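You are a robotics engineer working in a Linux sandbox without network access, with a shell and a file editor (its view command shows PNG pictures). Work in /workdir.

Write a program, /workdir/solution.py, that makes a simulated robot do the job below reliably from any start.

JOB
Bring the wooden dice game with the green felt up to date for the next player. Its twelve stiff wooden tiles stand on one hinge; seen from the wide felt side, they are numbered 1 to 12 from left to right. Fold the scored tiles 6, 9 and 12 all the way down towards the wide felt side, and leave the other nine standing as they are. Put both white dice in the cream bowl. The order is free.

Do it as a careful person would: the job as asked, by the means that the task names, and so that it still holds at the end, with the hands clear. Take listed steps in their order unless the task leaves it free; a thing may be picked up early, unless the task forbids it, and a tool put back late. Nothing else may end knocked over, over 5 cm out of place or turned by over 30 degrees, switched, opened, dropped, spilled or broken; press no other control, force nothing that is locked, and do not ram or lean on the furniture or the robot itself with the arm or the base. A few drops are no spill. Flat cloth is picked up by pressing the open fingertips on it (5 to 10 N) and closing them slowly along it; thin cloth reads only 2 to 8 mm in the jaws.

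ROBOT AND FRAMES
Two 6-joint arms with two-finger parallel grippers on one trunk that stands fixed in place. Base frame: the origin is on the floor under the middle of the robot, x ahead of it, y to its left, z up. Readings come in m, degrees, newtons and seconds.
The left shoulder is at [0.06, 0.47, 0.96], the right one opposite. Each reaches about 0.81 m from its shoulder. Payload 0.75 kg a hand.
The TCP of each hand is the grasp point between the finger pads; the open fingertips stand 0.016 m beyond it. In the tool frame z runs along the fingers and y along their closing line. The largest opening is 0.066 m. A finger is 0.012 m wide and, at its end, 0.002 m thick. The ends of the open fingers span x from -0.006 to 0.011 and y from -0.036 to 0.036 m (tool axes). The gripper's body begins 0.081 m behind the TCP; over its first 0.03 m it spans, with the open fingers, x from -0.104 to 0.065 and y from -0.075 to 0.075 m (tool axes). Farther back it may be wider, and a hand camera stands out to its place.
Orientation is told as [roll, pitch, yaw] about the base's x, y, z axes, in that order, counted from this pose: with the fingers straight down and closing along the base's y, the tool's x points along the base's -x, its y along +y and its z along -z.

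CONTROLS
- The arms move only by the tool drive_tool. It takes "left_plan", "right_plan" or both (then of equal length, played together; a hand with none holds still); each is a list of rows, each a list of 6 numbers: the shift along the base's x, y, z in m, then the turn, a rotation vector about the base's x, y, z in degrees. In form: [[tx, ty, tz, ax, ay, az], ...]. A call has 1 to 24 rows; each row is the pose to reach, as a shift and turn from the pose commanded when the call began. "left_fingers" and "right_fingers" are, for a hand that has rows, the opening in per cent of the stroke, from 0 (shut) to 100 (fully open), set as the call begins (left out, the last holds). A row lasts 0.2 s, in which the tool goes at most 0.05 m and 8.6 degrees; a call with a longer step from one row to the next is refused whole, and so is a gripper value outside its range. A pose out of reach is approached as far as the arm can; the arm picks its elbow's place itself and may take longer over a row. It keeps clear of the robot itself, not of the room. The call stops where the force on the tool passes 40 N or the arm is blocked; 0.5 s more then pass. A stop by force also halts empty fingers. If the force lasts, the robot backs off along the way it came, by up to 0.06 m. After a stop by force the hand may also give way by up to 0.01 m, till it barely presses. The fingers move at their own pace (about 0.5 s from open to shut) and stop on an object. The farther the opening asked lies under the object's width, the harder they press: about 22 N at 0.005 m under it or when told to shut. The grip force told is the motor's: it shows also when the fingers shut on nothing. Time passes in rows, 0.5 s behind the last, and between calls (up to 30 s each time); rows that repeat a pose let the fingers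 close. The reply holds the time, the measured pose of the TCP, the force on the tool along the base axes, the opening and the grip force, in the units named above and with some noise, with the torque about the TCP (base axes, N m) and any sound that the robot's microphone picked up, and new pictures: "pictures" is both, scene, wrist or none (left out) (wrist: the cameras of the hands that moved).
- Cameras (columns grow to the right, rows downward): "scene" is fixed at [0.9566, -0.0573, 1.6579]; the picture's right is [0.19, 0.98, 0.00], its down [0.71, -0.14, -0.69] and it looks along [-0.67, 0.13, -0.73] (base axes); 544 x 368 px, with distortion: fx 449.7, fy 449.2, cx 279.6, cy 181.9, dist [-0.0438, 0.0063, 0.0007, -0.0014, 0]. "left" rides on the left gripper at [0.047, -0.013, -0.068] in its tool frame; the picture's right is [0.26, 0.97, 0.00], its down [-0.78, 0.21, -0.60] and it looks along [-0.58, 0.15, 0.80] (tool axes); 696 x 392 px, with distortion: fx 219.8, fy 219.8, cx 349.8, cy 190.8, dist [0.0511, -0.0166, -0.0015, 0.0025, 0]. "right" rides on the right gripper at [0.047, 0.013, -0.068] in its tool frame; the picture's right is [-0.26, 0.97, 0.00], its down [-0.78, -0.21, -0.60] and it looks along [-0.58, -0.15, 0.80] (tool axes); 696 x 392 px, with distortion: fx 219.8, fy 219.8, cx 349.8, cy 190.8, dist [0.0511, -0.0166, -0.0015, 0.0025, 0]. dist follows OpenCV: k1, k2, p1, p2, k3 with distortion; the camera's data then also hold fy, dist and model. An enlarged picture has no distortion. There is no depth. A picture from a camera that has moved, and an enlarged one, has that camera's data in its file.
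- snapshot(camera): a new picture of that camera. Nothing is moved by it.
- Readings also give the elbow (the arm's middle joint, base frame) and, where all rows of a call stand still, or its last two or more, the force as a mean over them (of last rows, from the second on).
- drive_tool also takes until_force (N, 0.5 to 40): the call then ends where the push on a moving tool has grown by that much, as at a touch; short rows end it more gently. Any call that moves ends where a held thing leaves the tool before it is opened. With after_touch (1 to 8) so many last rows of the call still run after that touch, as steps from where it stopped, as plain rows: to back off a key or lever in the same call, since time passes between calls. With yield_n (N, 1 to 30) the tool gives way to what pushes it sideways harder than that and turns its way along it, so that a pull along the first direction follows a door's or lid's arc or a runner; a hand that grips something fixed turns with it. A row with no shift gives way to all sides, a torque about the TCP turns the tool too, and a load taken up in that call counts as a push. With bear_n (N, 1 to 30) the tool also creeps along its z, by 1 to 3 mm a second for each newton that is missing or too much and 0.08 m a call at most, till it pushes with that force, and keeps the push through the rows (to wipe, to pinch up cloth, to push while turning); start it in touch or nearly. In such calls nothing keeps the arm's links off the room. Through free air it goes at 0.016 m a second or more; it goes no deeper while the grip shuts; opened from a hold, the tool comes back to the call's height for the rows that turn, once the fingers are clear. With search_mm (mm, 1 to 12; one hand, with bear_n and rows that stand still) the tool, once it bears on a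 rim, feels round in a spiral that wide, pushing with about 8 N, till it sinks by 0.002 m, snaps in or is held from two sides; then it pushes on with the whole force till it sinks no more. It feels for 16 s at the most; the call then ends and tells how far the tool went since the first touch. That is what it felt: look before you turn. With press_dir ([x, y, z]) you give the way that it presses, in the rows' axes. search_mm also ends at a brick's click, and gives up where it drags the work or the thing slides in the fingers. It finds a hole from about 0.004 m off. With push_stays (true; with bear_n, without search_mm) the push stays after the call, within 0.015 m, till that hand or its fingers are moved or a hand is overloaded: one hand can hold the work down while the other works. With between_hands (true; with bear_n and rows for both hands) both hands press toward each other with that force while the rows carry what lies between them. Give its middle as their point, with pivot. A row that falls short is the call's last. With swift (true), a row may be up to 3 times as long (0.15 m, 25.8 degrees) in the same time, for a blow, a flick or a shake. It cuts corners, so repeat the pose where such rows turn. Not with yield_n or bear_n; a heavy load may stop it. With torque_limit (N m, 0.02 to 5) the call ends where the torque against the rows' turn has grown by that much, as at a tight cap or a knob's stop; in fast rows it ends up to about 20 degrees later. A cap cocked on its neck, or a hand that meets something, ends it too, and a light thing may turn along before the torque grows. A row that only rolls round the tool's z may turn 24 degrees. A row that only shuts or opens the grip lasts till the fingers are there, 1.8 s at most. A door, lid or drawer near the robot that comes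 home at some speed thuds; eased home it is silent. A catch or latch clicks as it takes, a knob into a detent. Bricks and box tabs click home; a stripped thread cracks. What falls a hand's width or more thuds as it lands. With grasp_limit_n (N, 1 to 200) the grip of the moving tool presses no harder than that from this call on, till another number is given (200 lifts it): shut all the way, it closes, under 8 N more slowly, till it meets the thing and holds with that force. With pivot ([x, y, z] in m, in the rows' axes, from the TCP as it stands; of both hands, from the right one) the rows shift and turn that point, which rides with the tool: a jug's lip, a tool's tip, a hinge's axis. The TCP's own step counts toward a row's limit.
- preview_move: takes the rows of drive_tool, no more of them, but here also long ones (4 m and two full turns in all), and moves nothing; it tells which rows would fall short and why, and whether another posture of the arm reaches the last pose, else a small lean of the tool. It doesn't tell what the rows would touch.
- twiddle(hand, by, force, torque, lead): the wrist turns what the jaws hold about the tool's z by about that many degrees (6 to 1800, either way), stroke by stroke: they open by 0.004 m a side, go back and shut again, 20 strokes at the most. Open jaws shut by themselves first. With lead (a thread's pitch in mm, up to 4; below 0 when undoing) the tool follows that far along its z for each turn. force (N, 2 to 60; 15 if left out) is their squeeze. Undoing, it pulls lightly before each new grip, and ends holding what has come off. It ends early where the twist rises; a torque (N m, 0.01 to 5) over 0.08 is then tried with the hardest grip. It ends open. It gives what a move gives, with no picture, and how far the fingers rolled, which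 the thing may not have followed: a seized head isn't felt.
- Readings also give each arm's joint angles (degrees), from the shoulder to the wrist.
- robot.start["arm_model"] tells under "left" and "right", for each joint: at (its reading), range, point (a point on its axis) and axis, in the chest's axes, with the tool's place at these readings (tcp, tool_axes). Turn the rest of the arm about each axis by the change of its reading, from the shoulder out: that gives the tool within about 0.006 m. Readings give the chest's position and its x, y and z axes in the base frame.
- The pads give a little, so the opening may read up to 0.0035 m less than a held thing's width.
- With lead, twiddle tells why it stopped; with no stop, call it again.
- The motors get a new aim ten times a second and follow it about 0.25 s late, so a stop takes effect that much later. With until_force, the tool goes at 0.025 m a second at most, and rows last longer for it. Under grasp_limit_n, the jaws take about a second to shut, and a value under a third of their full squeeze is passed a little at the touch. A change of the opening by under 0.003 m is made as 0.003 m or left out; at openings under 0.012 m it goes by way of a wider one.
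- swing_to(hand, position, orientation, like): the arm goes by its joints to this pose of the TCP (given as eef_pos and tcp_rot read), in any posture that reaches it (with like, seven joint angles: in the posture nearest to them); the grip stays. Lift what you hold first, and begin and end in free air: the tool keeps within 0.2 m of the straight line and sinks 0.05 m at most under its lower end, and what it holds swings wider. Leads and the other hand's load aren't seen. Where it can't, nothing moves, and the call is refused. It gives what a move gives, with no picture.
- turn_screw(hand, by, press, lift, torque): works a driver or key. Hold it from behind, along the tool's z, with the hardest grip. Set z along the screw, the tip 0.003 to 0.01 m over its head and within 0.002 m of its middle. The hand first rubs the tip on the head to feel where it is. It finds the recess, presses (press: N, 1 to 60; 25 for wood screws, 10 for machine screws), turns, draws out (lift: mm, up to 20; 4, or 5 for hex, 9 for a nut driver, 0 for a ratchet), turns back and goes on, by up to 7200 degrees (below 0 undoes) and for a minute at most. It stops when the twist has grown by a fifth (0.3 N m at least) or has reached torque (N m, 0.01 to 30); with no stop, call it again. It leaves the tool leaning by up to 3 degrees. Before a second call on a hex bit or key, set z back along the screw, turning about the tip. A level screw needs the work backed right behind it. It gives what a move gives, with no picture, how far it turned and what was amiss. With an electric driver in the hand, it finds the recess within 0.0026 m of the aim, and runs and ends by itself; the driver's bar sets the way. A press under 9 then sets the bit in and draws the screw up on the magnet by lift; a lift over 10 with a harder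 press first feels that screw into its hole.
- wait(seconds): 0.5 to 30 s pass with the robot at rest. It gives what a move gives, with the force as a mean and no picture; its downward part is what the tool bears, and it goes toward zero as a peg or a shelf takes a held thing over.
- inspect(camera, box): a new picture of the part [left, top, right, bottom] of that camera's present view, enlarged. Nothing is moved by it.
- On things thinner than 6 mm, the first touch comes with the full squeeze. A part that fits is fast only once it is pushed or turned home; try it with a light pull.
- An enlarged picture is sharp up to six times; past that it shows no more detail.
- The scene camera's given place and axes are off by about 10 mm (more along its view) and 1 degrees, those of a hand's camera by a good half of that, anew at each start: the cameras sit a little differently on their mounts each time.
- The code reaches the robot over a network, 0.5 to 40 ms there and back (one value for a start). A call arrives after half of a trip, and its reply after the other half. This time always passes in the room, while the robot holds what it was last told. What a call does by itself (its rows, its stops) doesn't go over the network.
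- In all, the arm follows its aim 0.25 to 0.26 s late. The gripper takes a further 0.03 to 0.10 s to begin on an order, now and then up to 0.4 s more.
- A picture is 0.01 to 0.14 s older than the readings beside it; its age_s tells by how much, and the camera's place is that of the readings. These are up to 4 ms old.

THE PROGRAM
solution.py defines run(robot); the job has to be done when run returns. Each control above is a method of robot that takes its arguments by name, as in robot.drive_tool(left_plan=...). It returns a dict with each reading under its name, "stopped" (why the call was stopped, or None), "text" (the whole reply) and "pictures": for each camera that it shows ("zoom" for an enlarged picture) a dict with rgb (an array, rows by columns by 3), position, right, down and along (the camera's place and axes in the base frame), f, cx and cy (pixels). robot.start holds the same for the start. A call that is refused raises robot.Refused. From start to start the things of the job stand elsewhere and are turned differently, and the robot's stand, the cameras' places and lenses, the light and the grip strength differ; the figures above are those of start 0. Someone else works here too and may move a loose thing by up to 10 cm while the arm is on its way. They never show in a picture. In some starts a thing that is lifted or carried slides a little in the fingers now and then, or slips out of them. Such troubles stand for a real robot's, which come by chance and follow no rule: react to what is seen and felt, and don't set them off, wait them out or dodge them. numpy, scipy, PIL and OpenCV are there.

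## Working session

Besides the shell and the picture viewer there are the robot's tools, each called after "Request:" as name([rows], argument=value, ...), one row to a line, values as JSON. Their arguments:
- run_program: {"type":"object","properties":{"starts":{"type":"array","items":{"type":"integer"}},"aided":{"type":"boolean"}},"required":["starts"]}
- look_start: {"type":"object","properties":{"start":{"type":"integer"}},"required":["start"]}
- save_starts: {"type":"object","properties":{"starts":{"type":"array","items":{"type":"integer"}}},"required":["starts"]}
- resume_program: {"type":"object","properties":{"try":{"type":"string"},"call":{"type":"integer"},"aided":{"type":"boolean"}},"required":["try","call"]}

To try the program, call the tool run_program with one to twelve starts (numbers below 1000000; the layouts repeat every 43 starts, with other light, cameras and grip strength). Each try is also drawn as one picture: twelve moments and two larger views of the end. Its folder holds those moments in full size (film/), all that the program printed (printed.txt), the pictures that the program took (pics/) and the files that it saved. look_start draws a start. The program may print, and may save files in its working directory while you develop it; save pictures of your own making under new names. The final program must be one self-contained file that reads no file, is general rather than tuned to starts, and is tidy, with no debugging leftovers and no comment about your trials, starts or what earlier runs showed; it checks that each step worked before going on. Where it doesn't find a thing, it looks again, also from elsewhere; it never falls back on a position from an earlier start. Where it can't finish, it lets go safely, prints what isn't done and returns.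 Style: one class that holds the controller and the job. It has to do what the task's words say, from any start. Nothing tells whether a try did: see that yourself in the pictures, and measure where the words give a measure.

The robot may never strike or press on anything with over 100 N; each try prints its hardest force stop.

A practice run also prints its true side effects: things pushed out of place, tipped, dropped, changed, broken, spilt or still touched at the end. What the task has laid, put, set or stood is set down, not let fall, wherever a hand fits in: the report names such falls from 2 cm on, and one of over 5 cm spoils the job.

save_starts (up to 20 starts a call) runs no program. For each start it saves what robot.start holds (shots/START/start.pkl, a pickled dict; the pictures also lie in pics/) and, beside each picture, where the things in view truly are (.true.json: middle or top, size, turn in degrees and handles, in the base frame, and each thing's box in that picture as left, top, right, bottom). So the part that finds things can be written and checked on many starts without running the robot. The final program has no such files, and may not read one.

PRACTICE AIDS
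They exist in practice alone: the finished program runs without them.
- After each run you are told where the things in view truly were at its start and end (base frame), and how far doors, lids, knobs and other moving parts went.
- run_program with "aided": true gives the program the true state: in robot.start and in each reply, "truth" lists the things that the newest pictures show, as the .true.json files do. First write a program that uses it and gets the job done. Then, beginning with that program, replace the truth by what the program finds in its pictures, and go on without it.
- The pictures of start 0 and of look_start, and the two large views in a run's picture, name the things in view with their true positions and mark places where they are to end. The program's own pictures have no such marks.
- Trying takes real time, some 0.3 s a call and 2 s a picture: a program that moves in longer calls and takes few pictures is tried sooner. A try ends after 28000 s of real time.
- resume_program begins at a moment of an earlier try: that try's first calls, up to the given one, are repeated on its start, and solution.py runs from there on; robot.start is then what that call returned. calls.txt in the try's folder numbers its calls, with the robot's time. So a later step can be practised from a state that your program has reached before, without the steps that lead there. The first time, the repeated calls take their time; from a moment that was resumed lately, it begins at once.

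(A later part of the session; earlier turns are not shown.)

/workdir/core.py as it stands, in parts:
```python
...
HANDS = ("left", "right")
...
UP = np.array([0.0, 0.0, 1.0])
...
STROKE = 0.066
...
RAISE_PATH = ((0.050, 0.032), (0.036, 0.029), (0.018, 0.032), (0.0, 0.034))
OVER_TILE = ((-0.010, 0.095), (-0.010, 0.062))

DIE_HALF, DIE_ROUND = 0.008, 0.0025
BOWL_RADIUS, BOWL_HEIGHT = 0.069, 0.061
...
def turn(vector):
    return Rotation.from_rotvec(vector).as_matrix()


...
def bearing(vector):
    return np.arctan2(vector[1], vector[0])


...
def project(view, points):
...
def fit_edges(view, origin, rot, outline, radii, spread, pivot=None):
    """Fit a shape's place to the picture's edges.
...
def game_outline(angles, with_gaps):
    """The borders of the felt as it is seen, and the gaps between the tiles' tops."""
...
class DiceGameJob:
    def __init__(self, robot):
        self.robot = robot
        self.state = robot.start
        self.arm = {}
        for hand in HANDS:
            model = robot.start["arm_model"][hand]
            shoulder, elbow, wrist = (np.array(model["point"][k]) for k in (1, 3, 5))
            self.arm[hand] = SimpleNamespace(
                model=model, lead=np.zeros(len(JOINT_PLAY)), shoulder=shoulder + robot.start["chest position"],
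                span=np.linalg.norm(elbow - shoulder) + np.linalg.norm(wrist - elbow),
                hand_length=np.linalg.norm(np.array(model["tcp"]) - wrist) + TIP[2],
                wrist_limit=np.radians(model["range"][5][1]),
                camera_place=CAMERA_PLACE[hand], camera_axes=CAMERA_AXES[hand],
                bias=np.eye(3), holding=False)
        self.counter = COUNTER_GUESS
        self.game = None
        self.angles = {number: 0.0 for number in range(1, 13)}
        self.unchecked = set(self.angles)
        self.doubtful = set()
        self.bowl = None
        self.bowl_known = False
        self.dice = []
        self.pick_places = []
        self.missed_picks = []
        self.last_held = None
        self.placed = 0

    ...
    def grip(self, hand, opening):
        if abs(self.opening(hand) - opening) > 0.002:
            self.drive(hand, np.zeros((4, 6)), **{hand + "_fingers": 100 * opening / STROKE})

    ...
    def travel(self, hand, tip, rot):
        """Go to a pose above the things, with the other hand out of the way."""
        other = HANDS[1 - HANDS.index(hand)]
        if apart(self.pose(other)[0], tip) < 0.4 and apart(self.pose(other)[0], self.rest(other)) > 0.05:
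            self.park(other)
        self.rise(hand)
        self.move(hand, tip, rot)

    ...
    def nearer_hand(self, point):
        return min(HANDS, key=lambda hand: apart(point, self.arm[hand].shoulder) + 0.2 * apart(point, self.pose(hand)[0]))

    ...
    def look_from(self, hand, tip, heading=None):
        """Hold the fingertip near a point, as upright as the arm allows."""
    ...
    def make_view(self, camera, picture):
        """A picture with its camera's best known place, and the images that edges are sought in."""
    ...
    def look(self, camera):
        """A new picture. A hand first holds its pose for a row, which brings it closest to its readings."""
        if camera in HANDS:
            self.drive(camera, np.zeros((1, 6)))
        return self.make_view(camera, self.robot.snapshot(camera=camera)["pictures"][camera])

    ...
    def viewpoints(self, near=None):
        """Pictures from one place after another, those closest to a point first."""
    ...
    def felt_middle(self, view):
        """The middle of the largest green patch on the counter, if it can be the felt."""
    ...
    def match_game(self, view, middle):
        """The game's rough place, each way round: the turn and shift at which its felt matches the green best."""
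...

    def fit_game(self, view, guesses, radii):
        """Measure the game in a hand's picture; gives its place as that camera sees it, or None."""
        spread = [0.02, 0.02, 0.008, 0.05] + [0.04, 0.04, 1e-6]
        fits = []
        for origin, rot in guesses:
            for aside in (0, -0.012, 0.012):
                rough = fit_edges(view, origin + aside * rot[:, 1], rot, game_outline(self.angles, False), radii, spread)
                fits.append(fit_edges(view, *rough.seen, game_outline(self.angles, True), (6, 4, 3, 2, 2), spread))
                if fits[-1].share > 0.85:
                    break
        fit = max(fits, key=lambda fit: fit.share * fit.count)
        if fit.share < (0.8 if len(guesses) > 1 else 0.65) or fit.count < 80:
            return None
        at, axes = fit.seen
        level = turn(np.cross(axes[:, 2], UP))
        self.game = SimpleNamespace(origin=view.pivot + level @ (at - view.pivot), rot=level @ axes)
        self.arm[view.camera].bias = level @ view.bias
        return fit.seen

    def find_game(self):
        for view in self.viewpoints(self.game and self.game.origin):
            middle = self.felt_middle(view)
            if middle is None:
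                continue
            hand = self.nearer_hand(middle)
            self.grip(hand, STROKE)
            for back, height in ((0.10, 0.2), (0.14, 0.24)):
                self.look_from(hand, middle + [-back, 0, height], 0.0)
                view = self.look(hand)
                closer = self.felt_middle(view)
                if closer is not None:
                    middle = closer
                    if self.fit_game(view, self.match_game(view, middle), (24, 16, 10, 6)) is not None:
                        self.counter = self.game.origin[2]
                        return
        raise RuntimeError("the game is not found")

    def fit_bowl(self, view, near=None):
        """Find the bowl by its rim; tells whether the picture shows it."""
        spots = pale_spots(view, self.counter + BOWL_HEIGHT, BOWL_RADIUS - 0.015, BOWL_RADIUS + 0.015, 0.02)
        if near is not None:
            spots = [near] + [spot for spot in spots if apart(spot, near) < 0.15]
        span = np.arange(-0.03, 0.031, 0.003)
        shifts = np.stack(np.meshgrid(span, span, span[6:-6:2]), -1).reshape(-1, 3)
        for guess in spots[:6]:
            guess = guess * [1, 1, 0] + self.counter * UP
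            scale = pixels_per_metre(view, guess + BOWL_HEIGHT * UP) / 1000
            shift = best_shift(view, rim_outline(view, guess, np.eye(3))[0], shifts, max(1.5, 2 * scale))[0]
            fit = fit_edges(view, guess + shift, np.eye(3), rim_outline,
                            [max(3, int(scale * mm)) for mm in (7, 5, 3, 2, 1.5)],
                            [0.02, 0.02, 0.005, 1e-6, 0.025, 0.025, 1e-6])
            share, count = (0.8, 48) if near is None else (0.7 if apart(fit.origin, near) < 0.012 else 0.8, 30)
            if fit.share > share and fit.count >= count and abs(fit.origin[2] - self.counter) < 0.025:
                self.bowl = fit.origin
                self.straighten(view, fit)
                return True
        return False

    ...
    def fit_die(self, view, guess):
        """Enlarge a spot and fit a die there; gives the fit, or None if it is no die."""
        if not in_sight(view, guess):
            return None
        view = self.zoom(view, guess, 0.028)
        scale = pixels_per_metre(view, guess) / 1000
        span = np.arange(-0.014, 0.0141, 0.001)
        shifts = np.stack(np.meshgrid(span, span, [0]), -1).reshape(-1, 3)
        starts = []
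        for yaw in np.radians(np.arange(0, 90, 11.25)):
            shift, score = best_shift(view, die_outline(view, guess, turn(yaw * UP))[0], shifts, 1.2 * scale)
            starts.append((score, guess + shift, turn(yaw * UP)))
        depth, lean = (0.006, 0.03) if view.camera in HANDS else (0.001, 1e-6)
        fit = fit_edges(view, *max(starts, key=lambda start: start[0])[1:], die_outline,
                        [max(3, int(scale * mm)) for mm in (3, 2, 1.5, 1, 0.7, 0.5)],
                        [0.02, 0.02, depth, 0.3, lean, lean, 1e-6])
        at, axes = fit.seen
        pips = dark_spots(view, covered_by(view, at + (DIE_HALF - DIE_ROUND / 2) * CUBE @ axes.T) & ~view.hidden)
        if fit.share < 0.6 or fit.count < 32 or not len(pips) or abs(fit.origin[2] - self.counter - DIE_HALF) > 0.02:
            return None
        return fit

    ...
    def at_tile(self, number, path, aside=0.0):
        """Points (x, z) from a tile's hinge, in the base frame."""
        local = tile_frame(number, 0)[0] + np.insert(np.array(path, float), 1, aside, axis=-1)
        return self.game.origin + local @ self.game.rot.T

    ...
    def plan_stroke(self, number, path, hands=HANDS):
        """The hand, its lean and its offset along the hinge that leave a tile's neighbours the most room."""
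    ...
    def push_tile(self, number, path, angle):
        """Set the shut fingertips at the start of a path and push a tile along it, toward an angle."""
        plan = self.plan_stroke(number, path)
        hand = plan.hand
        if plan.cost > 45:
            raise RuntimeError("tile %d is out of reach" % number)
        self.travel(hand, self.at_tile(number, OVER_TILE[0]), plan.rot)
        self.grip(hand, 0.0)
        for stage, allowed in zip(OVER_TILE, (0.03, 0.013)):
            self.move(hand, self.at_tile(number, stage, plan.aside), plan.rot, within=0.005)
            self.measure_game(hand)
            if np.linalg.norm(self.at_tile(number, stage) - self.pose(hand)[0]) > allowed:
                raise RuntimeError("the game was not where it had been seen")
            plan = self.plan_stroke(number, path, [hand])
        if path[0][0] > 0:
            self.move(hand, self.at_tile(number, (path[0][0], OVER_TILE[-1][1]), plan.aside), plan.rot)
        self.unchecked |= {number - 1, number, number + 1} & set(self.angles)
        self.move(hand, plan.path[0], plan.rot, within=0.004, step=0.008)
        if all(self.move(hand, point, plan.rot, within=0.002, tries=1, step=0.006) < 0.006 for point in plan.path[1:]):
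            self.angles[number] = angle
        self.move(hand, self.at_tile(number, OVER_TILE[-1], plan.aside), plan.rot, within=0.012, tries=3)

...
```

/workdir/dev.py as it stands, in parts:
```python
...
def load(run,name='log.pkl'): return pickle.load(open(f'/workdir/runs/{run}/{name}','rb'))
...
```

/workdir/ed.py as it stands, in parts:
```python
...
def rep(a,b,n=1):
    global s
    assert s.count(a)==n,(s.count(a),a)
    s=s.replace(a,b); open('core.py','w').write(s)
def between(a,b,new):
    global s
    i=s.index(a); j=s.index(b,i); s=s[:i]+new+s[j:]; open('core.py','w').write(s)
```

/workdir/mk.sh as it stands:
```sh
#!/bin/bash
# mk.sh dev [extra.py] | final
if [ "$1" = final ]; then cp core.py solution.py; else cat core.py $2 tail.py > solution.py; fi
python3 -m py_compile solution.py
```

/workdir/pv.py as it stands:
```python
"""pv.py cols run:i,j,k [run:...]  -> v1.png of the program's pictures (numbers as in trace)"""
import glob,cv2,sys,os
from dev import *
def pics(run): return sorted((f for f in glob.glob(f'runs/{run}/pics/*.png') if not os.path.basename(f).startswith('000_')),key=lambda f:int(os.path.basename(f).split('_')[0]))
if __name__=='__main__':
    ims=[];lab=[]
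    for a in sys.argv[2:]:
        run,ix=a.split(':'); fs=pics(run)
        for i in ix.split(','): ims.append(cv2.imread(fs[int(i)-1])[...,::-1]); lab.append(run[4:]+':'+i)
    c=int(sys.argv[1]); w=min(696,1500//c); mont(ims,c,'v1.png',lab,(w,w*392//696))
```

View /workdir/v1.png

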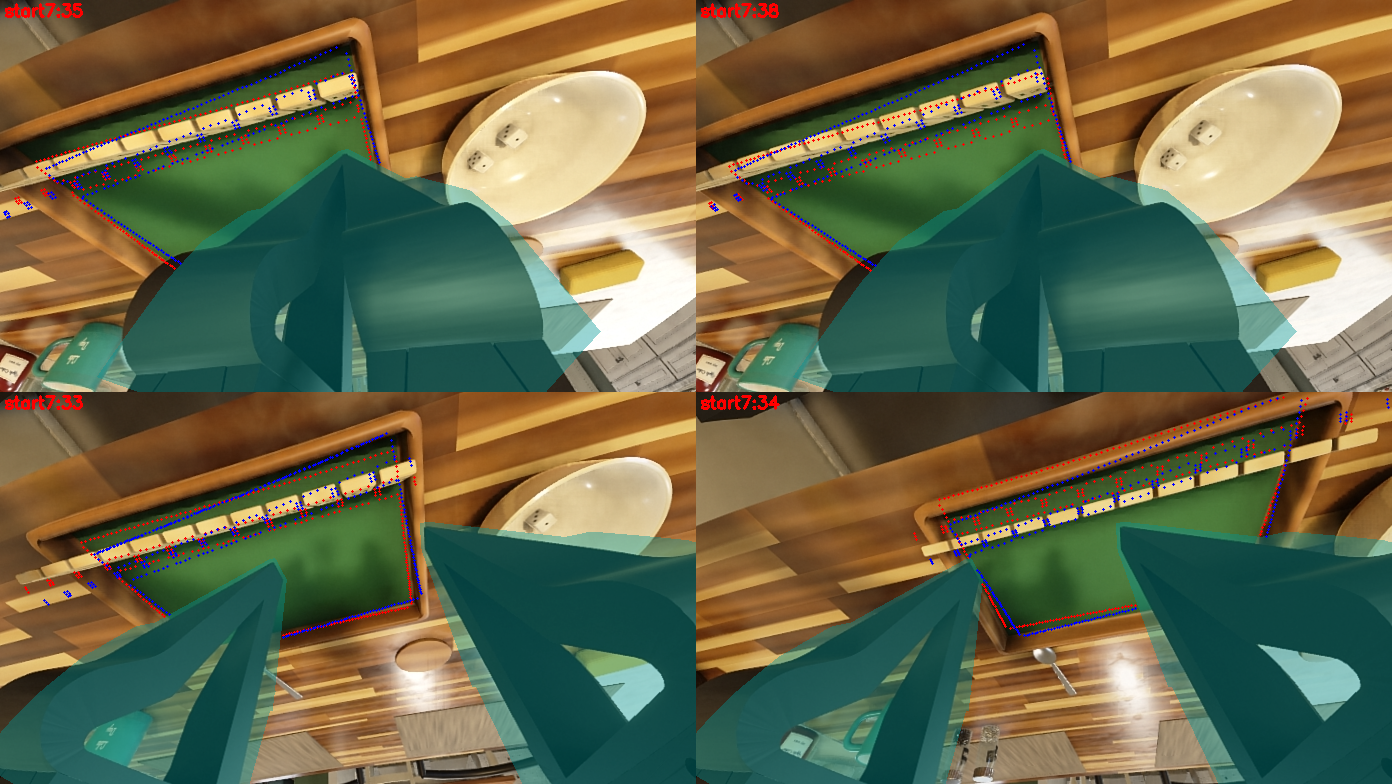

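```bash
cd /workdir && for d in runs/01[1267]_* runs/015_*; do echo -n "$(basename $d): "; grep "fit_game True" $d/trace.txt | sed 's/.*\] \(-\?[0-9.e-]*\) bias.*/\1/' | awk '{printf "%.1f ", $1}' | cut -c1-90; echo; done; cat plans.py | head -30; cat dev.py | head -40
```

```text
011_start11: -0.6 -0.9 -0.9 -1.0 -0.6 -0.7 -0.9 -0.6 -0.8 -0.9 -0.9 -1.1 -1.0 -1.0 -1.2 -1.0 

011_start17: -3.0 -3.4 0.2 0.2 -3.5 -3.5 -3.4 -3.5 -3.4 -3.3 0.1 0.2 0.2 

011_start6: -0.4 -0.2 -0.0 0.1 -0.5 -0.2 -0.3 -0.2 0.1 -0.1 -0.1 0.3 0.1 

012_start18: -2.6 -2.4 -2.0 -2.6 -2.4 -2.5 -2.4 -2.4 -2.1 -2.4 -2.2 -2.0 -2.3 

012_start2: -1.3 -1.4 -1.4 -1.5 -1.5 -1.4 -1.4 -1.4 -1.4 -1.4 -1.4 -1.4 

012_start20: 178.0 -2.4 -1.6 -1.7 -1.4 -1.1 -1.3 -1.8 -1.6 -1.1 -1.6 -1.4 -1.0 -1.5 

012_start23: 0.8 0.6 0.6 0.6 0.3 0.1 0.7 0.7 0.3 0.7 0.6 0.3 0.6 

012_start25: -0.5 -0.1 0.1 0.1 -0.8 -0.3 -0.6 -0.1 0.2 0.6 -0.6 0.2 0.1 0.8 0.1 

012_start3: 1.9 2.2 2.5 2.4 2.8 2.3 2.6 2.9 2.4 2.6 3.0 2.5 

016_start1: 1.7 2.0 2.0 2.0 2.1 2.1 1.9 2.0 2.2 1.9 2.0 2.2 1.9 

016_start2: -1.3 -1.4 -1.3 -1.5 -1.5 -1.4 -1.4 -1.4 -1.4 -1.4 -1.4 -1.4 

016_start20: -2.2 -1.7 -1.5 -1.4 -1.1 -0.6 -1.6 -1.5 -0.9 -1.6 -1.3 -1.0 -1.5 

016_start25: -0.3 -0.1 0.1 0.2 -0.8 -0.3 -0.2 0.2 0.6 0.1 0.1 0.8 0.1 

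017_start12: 1.6 1.5 1.5 1.5 1.5 1.5 1.6 1.5 1.4 1.5 1.5 1.4 1.5 

017_start13: -0.2 -0.4 -0.4 -0.5 -0.6 -0.4 -0.3 -0.4 -0.6 -0.4 -0.5 -0.6 -0.4 

017_start14: -2.8 -2.7 -2.6 -2.7 -2.6 -2.7 -2.7 -2.6 -2.8 -2.6 -2.5 -2.7 

017_start4: -0.5 -0.7 -0.7 -1.1 -1.0 -0.7 -0.8 -0.7 -0.8 -0.7 -0.8 -1.0 -0.8 

017_start5: -3.8 -3.6 -3.5 -4.1 -3.8 -3.8 -3.7 -3.6 -3.8 -3.5 -3.4 -3.6 

017_start7: -5.0 -4.9 -4.9 -5.0 -5.1 -5.0 -5.1 -5.0 -5.1 -5.0 -5.0 -5.0 -5.1 -5.1 -5.1 -5.1 -5.1 -5.0 

017_start8: -2.5 -2.6 -3.0 -2.5 -2.9 -2.5 -2.9 -3.2 -2.8 -3.1 -3.4 -3.0 

017_start9: -1.7 -2.1 -2.1 -2.2 -2.0 -2.3 -2.0 -2.2 -2.4 -2.1 -2.3 -2.6 -2.2 

015_start1: 1.7 2.0 1.9 2.0 2.1 2.2 1.9 2.0 2.2 1.9 2.0 2.2 1.9 

015_start10: -2.8 -2.5 -2.3 -2.5 -2.1 -2.5 -2.3 -2.0 -2.4 -2.2 -2.0 -2.3 

015_start2: -1.3 -1.4 -1.3 -1.5 -1.5 -1.4 -1.4 -1.4 -1.4 -1.4 -1.4 -1.4 

015_start20: -2.2 -1.6 -1.5 -1.4 -1.0 -0.6 -1.6 -1.5 -0.9 -1.7 -1.4 -0.9 -1.5 

015_start25: -0.3 -0.1 0.1 0.2 -0.8 -0.3 -0.2 0.2 0.7 0.1 0.2 0.8 0.1 

015_start27: -0.6 -0.8 -0.8 -0.7 -0.6 -0.8 -0.8 -0.7 -0.8 -0.7 -0.8 -0.9 -0.8 

"""offline: planner costs on true layouts"""
import pickle,json,glob,numpy as np,sys
from core import *
class R: pass
def truth(s):
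    T={}
    for f in glob.glob(f'shots/{s}/**/*.true.json',recursive=True):
        d=json.load(open(f))
        for t in (d if isinstance(d,list) else d['things']): T[(t['name'],tuple(t['centre']))]=t
    return list(T.values())
def job(s):
    r=R(); r.start=pickle.load(open(f'shots/{s}/start.pkl','rb')); j=DiceGameJob(r)
    for t in truth(s):
        m=np.array(t['centre'])
        if t['name']=='dice game': j.game=SimpleNamespace(origin=np.r_[m[:2],.92],rot=np.eye(3))
        if t['name']=='bowl': j.bowl=np.r_[m[:2],.92]
        if t['name']=='dice': j.dice.append(SimpleNamespace(origin=m,rot=turn(np.radians(t['yaw'])*UP)))
    return j
if __name__=='__main__':
  tl=lambda p:np.degrees(np.arccos(-p.rot[2,2]))
  for s in range(30):
    j=job(s); o='%2d g%s b%s'%(s,np.round(j.game.origin[:2],2),np.round(j.bowl[:2],2))
    for n in SCORED: p=j.plan_stroke(n,FOLD_PATH); o+=' %s%.0f/%.0f'%(p.hand[0],p.cost,tl(p)); j.angles[n]=120
    o+=' |rel'
    for h in HANDS: p=j.plan_release(h); o+=' %s%.0f/%.0f/%.0f'%(h[0],min(p.cost,99),tl(p),p.gap*1000)
    for d in j.dice:
        o+=' |%s'%np.round(d.origin[:2],2)
        for h in HANDS: p=j.plan_pick(h,d); o+=' %s%.0f/%.0f'%(h[0],min(p.cost,99),p.gap*1000)
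    print(o)
import pickle,numpy as np,cv2
def load(run,name='log.pkl'): return pickle.load(open(f'/workdir/runs/{run}/{name}','rb'))
def pic(q): return list(q['pictures'].values())[0]
def mont(ims,cols,path,labels=None,size=None):
    if size is None: size=(max(i.shape[1] for i in ims),max(i.shape[0] for i in ims))
    out=[]
    for k,im in enumerate(ims):
        s=min(size[0]/im.shape[1],size[1]/im.shape[0])
        if abs(s-1)>1e-3: im=cv2.resize(im,None,fx=s,fy=s,interpolation=cv2.INTER_AREA if s<1 else cv2.INTER_CUBIC)
        if im.ndim==2: im=np.dstack([im]*3)
        c=np.zeros((size[1],size[0],3),np.uint8); c[:im.shape[0],:im.shape[1]]=im[:size[1],:size[0],::-1]
        if labels: cv2.putText(c,str(labels[k]),(4,16),0,0.55,(0,0,255),2)
        out.append(c)
    while len(out)%cols: out.append(out[0]*0)
    cv2.imwrite(path,np.vstack([np.hstack(out[i:i+cols]) for i in range(0,len(out),cols)]))
```

```bash
cd /workdir && cat > sy.py <<'EOF'
"""scene-camera yaw of the game on saved starts"""
import pickle,sys,time,numpy as np
from core import *
from multiprocessing import Pool
class R: pass
def one(s):
    r=R(); r.start=pickle.load(open(f'shots/{s}/start.pkl','rb')); j=DiceGameJob(r)
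    v=j.make_view('scene',r.start['pictures']['scene']); m=j.felt_middle(v)
    if m is None: return '%d none'%s
    o='%2d'%s
    spread = [0.02, 0.02, 0.008, 0.05] + [0.02, 0.02, 1e-6]
    for origin,rot in j.match_game(v,m):
        f=fit_edges(v,origin,rot,game_outline(j.angles,False),(8,6,4,3,2,2),spread)
        at,axes=f.seen
        o+=' | guess %4.0f yaw %6.1f n %d sh %.2f skew %s z %.3f'%(np.degrees(bearing(rot[:,0])),np.degrees(bearing(f.rot[:,0])),f.count,f.share,np.degrees(f.skew[:2]).round(1),f.origin[2])
    return o
if __name__=='__main__':
    for o in Pool(4).map(one,range(30)): print(o)
EOF
nproc; time ./py sy.py
```

```text
2
 0 | guess    0 yaw    0.1 n 180 sh 0.95 skew [-1.  -0.9] z 0.940 | guess  180 yaw  179.6 n 131 sh 0.52 skew [-0.6  0.5] z 0.932
 1 | guess    0 yaw    0.2 n 187 sh 0.97 skew [-0.3  0.4] z 0.918 | guess  180 yaw  179.9 n 140 sh 0.47 skew [0.5 2. ] z 0.934
 2 | guess    0 yaw    0.9 n 182 sh 0.98 skew [-0.1 -0.1] z 0.929 | guess  180 yaw -178.0 n 192 sh 0.81 skew [-1.  -1.5] z 0.931
 3 | guess    0 yaw    0.3 n 184 sh 0.97 skew [-0.  -0.5] z 0.920 | guess  180 yaw  179.9 n 97 sh 0.39 skew [ 0.2 -0.1] z 0.918
 4 | guess    0 yaw   -0.2 n 179 sh 0.97 skew [ 0.1 -0.5] z 0.917 | guess  180 yaw -178.6 n 189 sh 0.80 skew [-1.4 -3.5] z 0.909
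 5 | guess    0 yaw   -1.7 n 190 sh 0.98 skew [ 0.3 -0.7] z 0.912 | guess  175 yaw  177.7 n 187 sh 0.50 skew [1.9 2.1] z 0.937
 6 | guess    0 yaw    0.7 n 187 sh 0.98 skew [-0.8 -0.2] z 0.923 | guess -175 yaw -175.4 n 110 sh 0.43 skew [-1.6 -3.6] z 0.919
 7 | guess    0 yaw    0.4 n 171 sh 0.70 skew [-0.7  0.8] z 0.919 | guess  180 yaw -179.5 n 116 sh 0.60 skew [-0.5  0.6] z 0.916
 8 | guess    0 yaw   -0.5 n 121 sh 0.94 skew [-0.3 -0.8] z 0.923 | guess  180 yaw  179.3 n 111 sh 0.74 skew [-0.3 -0.2] z 0.918
 9 | guess    0 yaw    0.3 n 180 sh 0.97 skew [-0.4 -0.4] z 0.919 | guess  180 yaw  180.0 n 133 sh 0.41 skew [-0.4 -0. ] z 0.920
10 | guess    0 yaw    0.3 n 246 sh 0.97 skew [-0.9  1. ] z 0.915 | guess  180 yaw -179.4 n 138 sh 0.48 skew [-0.3  2. ] z 0.936
11 | guess    0 yaw    0.4 n 191 sh 0.98 skew [-0.2  0.2] z 0.922 | guess  180 yaw -179.7 n 141 sh 0.40 skew [-0.3  0.3] z 0.921
12 | guess    0 yaw   -0.3 n 160 sh 0.98 skew [-0.6  0.1] z 0.929 | guess  180 yaw -178.5 n 146 sh 0.67 skew [-2.1 -3.2] z 0.948
13 | guess    0 yaw    0.6 n 186 sh 0.96 skew [-0.7  0.2] z 0.911 | guess  180 yaw -179.6 n 183 sh 0.63 skew [-0.1  1.2] z 0.937
14 | guess    0 yaw    0.6 n 100 sh 0.96 skew [ 0.3 -0. ] z 0.919 | guess  180 yaw -179.4 n 107 sh 0.86 skew [ 0.3 -0.1] z 0.919
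15 | guess    0 yaw    0.2 n 145 sh 0.72 skew [0.1 0.2] z 0.929 | guess  180 yaw  179.3 n 120 sh 0.86 skew [-0.6 -1.4] z 0.923
16 | guess    0 yaw    0.5 n 186 sh 0.97 skew [ 0.8 -0.6] z 0.912 | guess  180 yaw  179.7 n 185 sh 0.61 skew [2.4 2.5] z 0.932
17 | guess    0 yaw    0.7 n 269 sh 0.85 skew [0.3 0.9] z 0.910 | guess  180 yaw -179.4 n 145 sh 0.72 skew [-0.2  0.1] z 0.909
18 | guess    0 yaw   -0.2 n 185 sh 0.98 skew [-0.2 -0.4] z 0.918 | guess  180 yaw  179.1 n 177 sh 0.49 skew [0.7 1.9] z 0.942
19 | guess    0 yaw   -0.2 n 184 sh 0.99 skew [ 1.  -1.1] z 0.910 | guess  180 yaw  177.9 n 167 sh 0.68 skew [3.4 3.9] z 0.927
20 | guess    0 yaw   -0.7 n 184 sh 0.97 skew [-0.2 -1.1] z 0.912 | guess  180 yaw  178.8 n 179 sh 0.61 skew [1.1 1.6] z 0.937
21 | guess    0 yaw    0.5 n 188 sh 0.97 skew [-0.3 -1.3] z 0.906 | guess  180 yaw  180.0 n 187 sh 0.51 skew [1.  1.3] z 0.931
22 | guess    0 yaw    0.4 n 103 sh 0.98 skew [-0.2 -0.9] z 0.907 | guess  180 yaw -179.9 n 110 sh 0.78 skew [0.3 0.6] z 0.928
23 | guess    0 yaw   -0.5 n 174 sh 0.98 skew [ 0.4 -0.7] z 0.912 | guess  175 yaw  177.6 n 140 sh 0.60 skew [1.7 2.8] z 0.934
24 | guess    0 yaw   -0.5 n 195 sh 0.97 skew [-0.1  0.5] z 0.906 | guess  180 yaw  179.7 n 187 sh 0.94 skew [-0.1 -0.1] z 0.909
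25 | guess    0 yaw    0.7 n 187 sh 0.99 skew [-0.8 -0.3] z 0.924 | guess  180 yaw -177.6 n 201 sh 0.81 skew [-2.8 -3.6] z 0.924
26 | guess    0 yaw    0.3 n 81 sh 0.88 skew [0.1 0.7] z 0.927 | guess  180 yaw -179.7 n 83 sh 0.70 skew [0.1 1. ] z 0.930
27 | guess    0 yaw    0.9 n 189 sh 0.96 skew [0.1 0.5] z 0.923 | guess  180 yaw -179.2 n 141 sh 0.40 skew [-0.1  0.5] z 0.920
28 | guess    0 yaw    1.0 n 158 sh 0.97 skew [ 0.7 -1.3] z 0.926 | guess  180 yaw -179.2 n 129 sh 0.65 skew [ 1.  -0.2] z 0.919
29 | guess    0 yaw   -0.9 n 106 sh 1.00 skew [0.1 0.2] z 0.919 | guess  180 yaw  179.1 n 105 sh 0.66 skew [ 0.2 -0.1] z 0.916
real	0m9.703s
user	0m17.975s
sys	0m0.626s
```

```bash
cd /workdir && cat > /tmp/e.py <<'EOF'
from ed import *
rep('''        self.game = None
        self.angles''','''        self.game = None
        self.game_heading = None
        self.angles''')
between('''    def fit_game(self, view, guesses, radii):''','''    def fit_bowl(self, view, near=None):''','''    def fit_game(self, view, guesses, radii):
        """Measure the game in a hand's picture; gives its place as that camera sees it, or None.

        The game stands level and at the heading that the fixed camera saw, so
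        what turn is left between that and the picture is the hand's own.
        """
        fits = []
        for origin, rot in guesses:
            for offset in ((0, 0), (0, -0.012), (0, 0.012), (-0.014, 0), (0.014, 0)):
                rough = fit_edges(view, origin + rot[:, :2] @ offset, rot, game_outline(self.angles, False),
                                  radii, GAME_SPREAD)
                fits.append(fit_edges(view, *rough.seen, game_outline(self.angles, True), (6, 4, 3, 2, 2), GAME_SPREAD))
                if fits[-1].share > 0.85:
                    break
        fit = max(fits, key=lambda fit: fit.share * fit.count)
        if fit.share < (0.8 if len(guesses) > 1 else 0.65) or fit.count < 80:
            return None
        at, axes = fit.seen
        level = turn(np.cross(axes[:, 2], UP))
        if self.game_heading is not None:
            twist = np.arctan(np.tan(self.game_heading - bearing(level @ axes[:, 0])))
            level = turn(twist * UP * (abs(twist) < 0.16)) @ level
        self.game = SimpleNamespace(origin=view.pivot + level @ (at - view.pivot), rot=level @ axes)
        self.arm[view.camera].bias = level @ view.bias
        return fit.seen

    def find_game(self):
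        self.game_heading = None
        for view in self.viewpoints(self.game and self.game.origin):
            middle = self.felt_middle(view)
            if middle is None:
                continue
            if view.camera not in HANDS:
                fit = fit_edges(view, *self.match_game(view, middle)[0], game_outline(self.angles, False),
                                (8, 6, 4, 3, 2, 2), GAME_SPREAD)
                if fit.share > 0.6 and fit.count >= 60:
                    self.game_heading = bearing(fit.rot[:, 0])
            hand = self.nearer_hand(middle)
            self.grip(hand, STROKE)
            for back, height in ((0.10, 0.2), (0.14, 0.24)):
                self.look_from(hand, middle + [-back, 0, height], 0.0)
                view = self.look(hand)
                closer = self.felt_middle(view)
                if closer is not None:
                    middle = closer
                    if self.fit_game(view, self.match_game(view, middle), (24, 16, 10, 6)) is not None:
                        self.counter = self.game.origin[2]
                        return
        raise RuntimeError("the game is not found")

''')
rep('''OVER_TILE = ((-0.010, 0.095), (-0.010, 0.062))
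''','''OVER_TILE = ((-0.010, 0.095), (-0.010, 0.062))
GAME_SPREAD = (0.02, 0.02, 0.008, 0.05, 0.04, 0.04, 1e-6)
''')
rep('''        self.travel(hand, self.at_tile(number, OVER_TILE[0]), plan.rot)
        self.grip(hand, 0.0)
''','''        self.travel(hand, self.at_tile(number, OVER_TILE[0]), plan.rot)
''')
rep('''            plan = self.plan_stroke(number, path, [hand])
        if path''','''            plan = self.plan_stroke(number, path, [hand])
            self.grip(hand, 0.0)
        if path''')
EOF
./py /tmp/e.py && cat ed.py && grep -n "def fit_bowl" core.py; grep -v "steer\|game_o\|rim_ou\|cheapest" runs/017_start13/trace.txt | sed -n 10,175p | cut -c1-150 | grep -v " move \|die_ou" | head -120
```

```text
s=open('core.py').read()
def rep(a,b,n=1):
    global s
    assert s.count(a)==n,(s.count(a),a)
    s=s.replace(a,b); open('core.py','w').write(s)
def between(a,b,new):
    global s
    i=s.index(a); j=s.index(b,i); s=s[:i]+new+s[j:]; open('core.py','w').write(s)
826:    def fit_bowl(self, view, near=None):
9/5 fit_bowl scene True [0.5926, 0.0626, 0.9316]
11/5 grip left 0.066 0.066
13/6 fit_bowl left True [0.5733, 0.036, 0.9204]
13/6 >> find_dice [0.5733, 0.036, 0.9204]
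13/6 >> park left
16/6 >> park right
19/8 fit_die scene [0.298, -0.258, 0.9302] False
20/9 fit_die scene [0.3, 0.134, 0.9302] True
20/9 >> pick left fit([0.2968, 0.1354, 0.9305] yaw 16 skew [-0.0, 0.0, 0.0] n 51 sh 0.71)
22/9 grip left 0.066 0.066
25/11 fit_die left [0.286, 0.142, 0.9302] True
26/12 fit_die left [0.336, 0.19, 0.9302] False
27/12 grip left 0.044 0.0439
33/14 fit_die left [0.2882, 0.1405, 0.9315] True
37/16 fit_die left [0.2884, 0.1398, 0.9303] True
39/16 grip left 0 0.0151
40/16 >> put_in_bowl left
44/17 fit_bowl left True [0.5735, 0.0372, 0.92]
45/18 pips_in_bowl []
48/19 fit_bowl left True [0.5736, 0.0371, 0.9196]
50/19 >> set_down left [0.5816, 0.0304, 0.9429]
53/19 grip left 0.028 0.0278
57/19 grip left 0.066 0.0658
59/20 fit_bowl left True [0.5729, 0.0364, 0.9211]
60/21 pips_in_bowl [[-4, -5], [1, 1], [1, 4], [1, -4], [6, 3], [1, -9], [6, -3], [14, -13]]
60/21 count_in_bowl 1 -> 1
60/21 >> find_dice [0.5729, 0.0364, 0.9211]
60/21 >> park left
63/21 >> park right
65/23 fit_die scene [0.298, -0.258, 0.9302] False
66/24 fit_die scene [0.792, -0.126, 0.9302] False
67/25 fit_die scene [0.394, 0.078, 0.9302] False
68/26 fit_die scene [0.788, 0.054, 0.9302] False
69/27 fit_die scene [0.396, -0.01, 0.9302] False
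70/28 fit_die scene [0.394, 0.17, 0.9302] False
72/28 grip left 0.066 0.0658
75/30 fit_die left [0.632, 0.024, 0.9302] False
76/31 fit_die left [0.63, 0.098, 0.9302] False
77/32 fit_die left [0.658, -0.034, 0.9302] False
77/32 >> park left
81/32 grip right 0.066 0.066
84/34 fit_die right [0.438, -0.326, 0.9302] False
85/35 fit_die right [0.436, -0.238, 0.9302] False
86/36 fit_die right [0.436, -0.256, 0.9302] False
87/37 fit_die right [0.438, -0.308, 0.9302] False
88/38 fit_die right [0.438, -0.276, 0.9302] False
89/39 fit_die right [0.438, -0.344, 0.9302] False
89/39 >> park right
93/39 grip left 0.066 0.0658
96/41 fit_die left [0.376, 0.074, 0.9302] False
97/42 fit_die left [0.376, 0.116, 0.9302] False
98/43 fit_die left [0.372, 0.372, 0.9302] False
99/44 fit_die left [0.378, 0.038, 0.9302] False
100/45 fit_die left [0.376, 0.168, 0.9302] False
101/46 fit_die left [0.338, 0.198, 0.9302] False
101/46 >> park left
104/46 grip right 0.066 0.066
107/48 fit_die right [0.29, -0.254, 0.9302] True
107/48 >> pick right fit([0.2915, -0.2498, 0.9344] yaw 28 skew [-0.7, 0.6, 0.0] n 72 sh 1.00)
109/48 grip right 0.066 0.066
112/50 fit_die right [0.29, -0.248, 0.9302] True
113/50 grip right 0.044 0.0439
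117/52 fit_die right [0.2878, -0.2482, 0.9326] False
117/52 !! pick RuntimeError('the die is not where it was seen')
118/52 >> pick right fit([0.2878, -0.2482, 0.9326] yaw 27 skew [-0.4, -0.1, 0.0] n 69 sh 0.96)
120/52 grip right 0.066 0.066
123/54 fit_die right [0.274, -0.294, 0.9302] False
124/55 fit_die right [0.312, -0.292, 0.9302] True
125/55 grip right 0.066 0.066
128/57 fit_die right [0.314, -0.29, 0.9302] True
129/57 grip right 0.044 0.0439
133/59 fit_die right [0.3123, -0.2939, 0.9303] True
137/61 fit_die right [0.3125, -0.2939, 0.9299] True
140/61 grip right 0 0.0148
141/61 >> put_on_counter right [0.06, 0.4702, 0.96]
145/62 fit_bowl right True [0.5795, 0.0233, 0.9125]
146/63 fit_die right [0.338, 0.068, 0.9302] False
147/64 fit_die right [0.338, 0.092, 0.9302] False
148/65 fit_die right [0.374, 0.058, 0.9302] False
149/66 fit_die right [0.374, -0.046, 0.9302] False
150/67 fit_die right [0.374, -0.008, 0.9302] False
151/68 fit_die right [0.3205, 0.0611, 0.9299] False
153/68 >> set_down right [0.3205, 0.0611, 0.9299]
155/68 grip right 0.028 0.0278
```

```bash
cd /workdir && grep -n "die_ou" runs/017_start13/trace.txt | head -3 | cut -c1-150; ./py pv.py 3 017_start13:7,8,9,23,33,52
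```

```text
35:19/8     die_ou fit([0.3006, -0.2528, 0.9305] yaw 23 skew [-0.0, 0.0, 0.0] n 42 sh 0.58)
37:20/9     die_ou fit([0.2968, 0.1354, 0.9305] yaw 16 skew [-0.0, 0.0, 0.0] n 51 sh 0.71)
47:25/11     die_ou fit([0.2882, 0.1405, 0.9315] yaw 23 skew [0.4, -0.1, 0.0] n 66 sh 0.92)
```

View /workdir/v1.png

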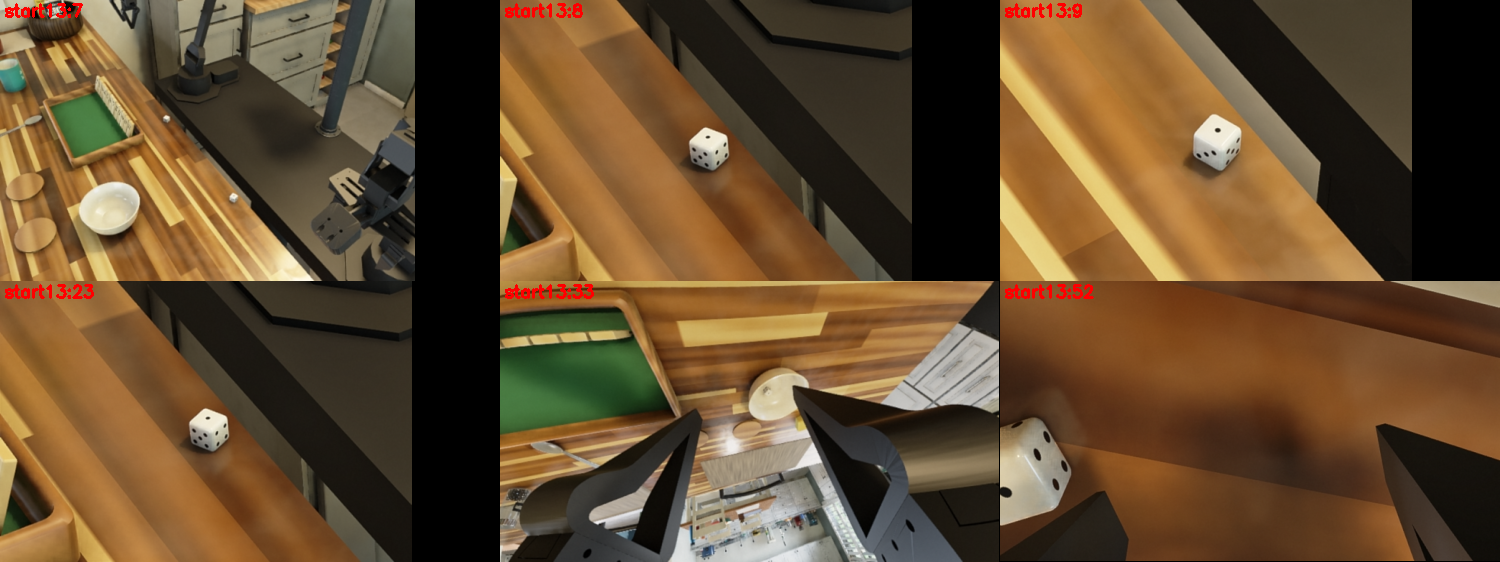

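```bash
cd /workdir && cat > ds.py <<'EOF'
"""die fit statistics over logged zooms"""
import sys,glob,re,pickle,numpy as np,cv2,rv
from core import *
import core
from plans import truth
from multiprocessing import Pool
def one(d):
    run=d.split('/')[1]; out=[]
    for l in open(d+'/trace.txt'):
        m=re.match(r'\d+/(\d+) fit_die (\w+) (\[.*\]) (\w+)',l)
        if not m: continue
        i=int(m[1]); guess=np.array(eval(m[3]))
        try: j,v=rv.view(run,i)
        except Exception as e: continue
        if v.dist.any() or v.camera!=m[2] or np.linalg.norm(project(v,guess)-np.array(v.rgb.shape[1::-1])/2)>150: continue
        j.zoom=lambda view,*a:view
        got={}
        fe,dsf=core.fit_edges,core.dark_spots
        def f(*a,**k): got['fit']=fe(*a,**k); return got['fit']
        def g(*a,**k): got['pips']=dsf(*a,**k); return got['pips']
        core.fit_edges,core.dark_spots=f,g
        r=j.fit_die(v,guess)
        core.fit_edges,core.dark_spots=fe,dsf
        if 'fit' in got: out.append((run,i,v.camera,got['fit'].share,got['fit'].count,len(got['pips']),r is not None,got['fit'].origin))
    return out
if __name__=='__main__':
    O=sum(Pool(2).map(one,sorted(d for p in sys.argv[1:] for d in glob.glob(f'runs/{p}_*'))),[])
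    pickle.dump(O,open('ds.pkl','wb'))
    for cam in (('scene',),HANDS):
        print(cam)
        for ok in (True,False):
            S=sorted((o for o in O if o[2] in cam and o[6]==ok),key=lambda o:-o[3]*(-1 if ok else 1))
            print('  ',ok,len(S),' '.join('%s:%d=%.2f/%d'%(o[0][1:3]+'.'+o[0][9:],o[1],o[3],o[5]) for o in S[:22]))
EOF
time ./py ds.py 012 016 017 015
```

```text
('scene',)
   True 53 15.10:24=0.61/3 15.2:38=0.61/5 15.10:8=0.62/6 16.25:23=0.67/2 17.13:9=0.71/8 16.2:21=0.72/5 12.3:23=0.75/3 17.14:23=0.75/4 12.2:22=0.76/5 15.2:8=0.76/5 12.2:8=0.78/5 15.27:13=0.78/2 16.2:8=0.78/5 17.12:8=0.78/6 16.1:8=0.79/6 15.1:8=0.81/6 12.25:28=0.83/4 12.25:48=0.83/4 12.25:56=0.83/4 12.25:60=0.83/4 12.25:64=0.83/4 12.25:20=0.85/4
   False 17 17.13:8=0.60/10 17.13:23=0.60/10 15.27:12=0.40/0 15.27:28=0.40/0 15.27:29=0.39/1 15.27:30=0.36/0 15.27:31=0.35/2 12.3:22=0.31/1 16.1:9=0.22/0 17.13:26=0.22/0 17.13:28=0.22/0 12.18:9=0.21/0 15.27:26=0.21/1 15.27:10=0.19/2 17.13:24=0.19/1 17.13:25=0.18/0 17.13:27=0.17/0
('left', 'right')
   True 189 12.18:29=0.75/3 12.18:18=0.76/3 17.13:57=0.79/3 17.13:59=0.79/4 15.2:22=0.82/4 17.13:61=0.82/4 15.2:20=0.83/4 17.12:38=0.83/6 12.2:28=0.85/3 15.10:32=0.86/5 12.3:10=0.92/3 12.3:11=0.92/3 17.12:16=0.92/3 17.13:11=0.92/3 17.8:14=0.92/3 16.2:27=0.93/3 17.14:29=0.93/4 17.8:28=0.93/3 15.2:44=0.94/3 17.12:23=0.94/3 17.12:34=0.94/7 17.4:25=0.94/4
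   False 113 15.20:15=0.40/0 15.27:38=0.33/6 17.13:43=0.32/0 15.1:207=0.31/0 15.1:229=0.31/0 15.1:251=0.31/0 15.1:141=0.29/0 15.1:163=0.29/0 15.1:185=0.29/0 15.1:272=0.29/0 15.1:51=0.28/0 15.20:13=0.28/0 17.13:31=0.28/0 15.27:33=0.26/2 15.27:37=0.25/3 15.27:34=0.24/2 17.13:44=0.24/0 17.13:54=0.24/9 17.13:12=0.22/0 17.13:34=0.22/1 17.13:36=0.22/0 17.13:38=0.22/0
real	0m25.292s
user	0m46.858s
sys	0m0.815s
```

```bash
cd /workdir && cat > /tmp/e.py <<'EOF'
from ed import *
rep("if fit.share < 0.6 or fit.count < 32","if fit.share < 0.5 or fit.count < 30")
EOF
./py /tmp/e.py && ./mk.sh dev
```

```text
(no output)
```

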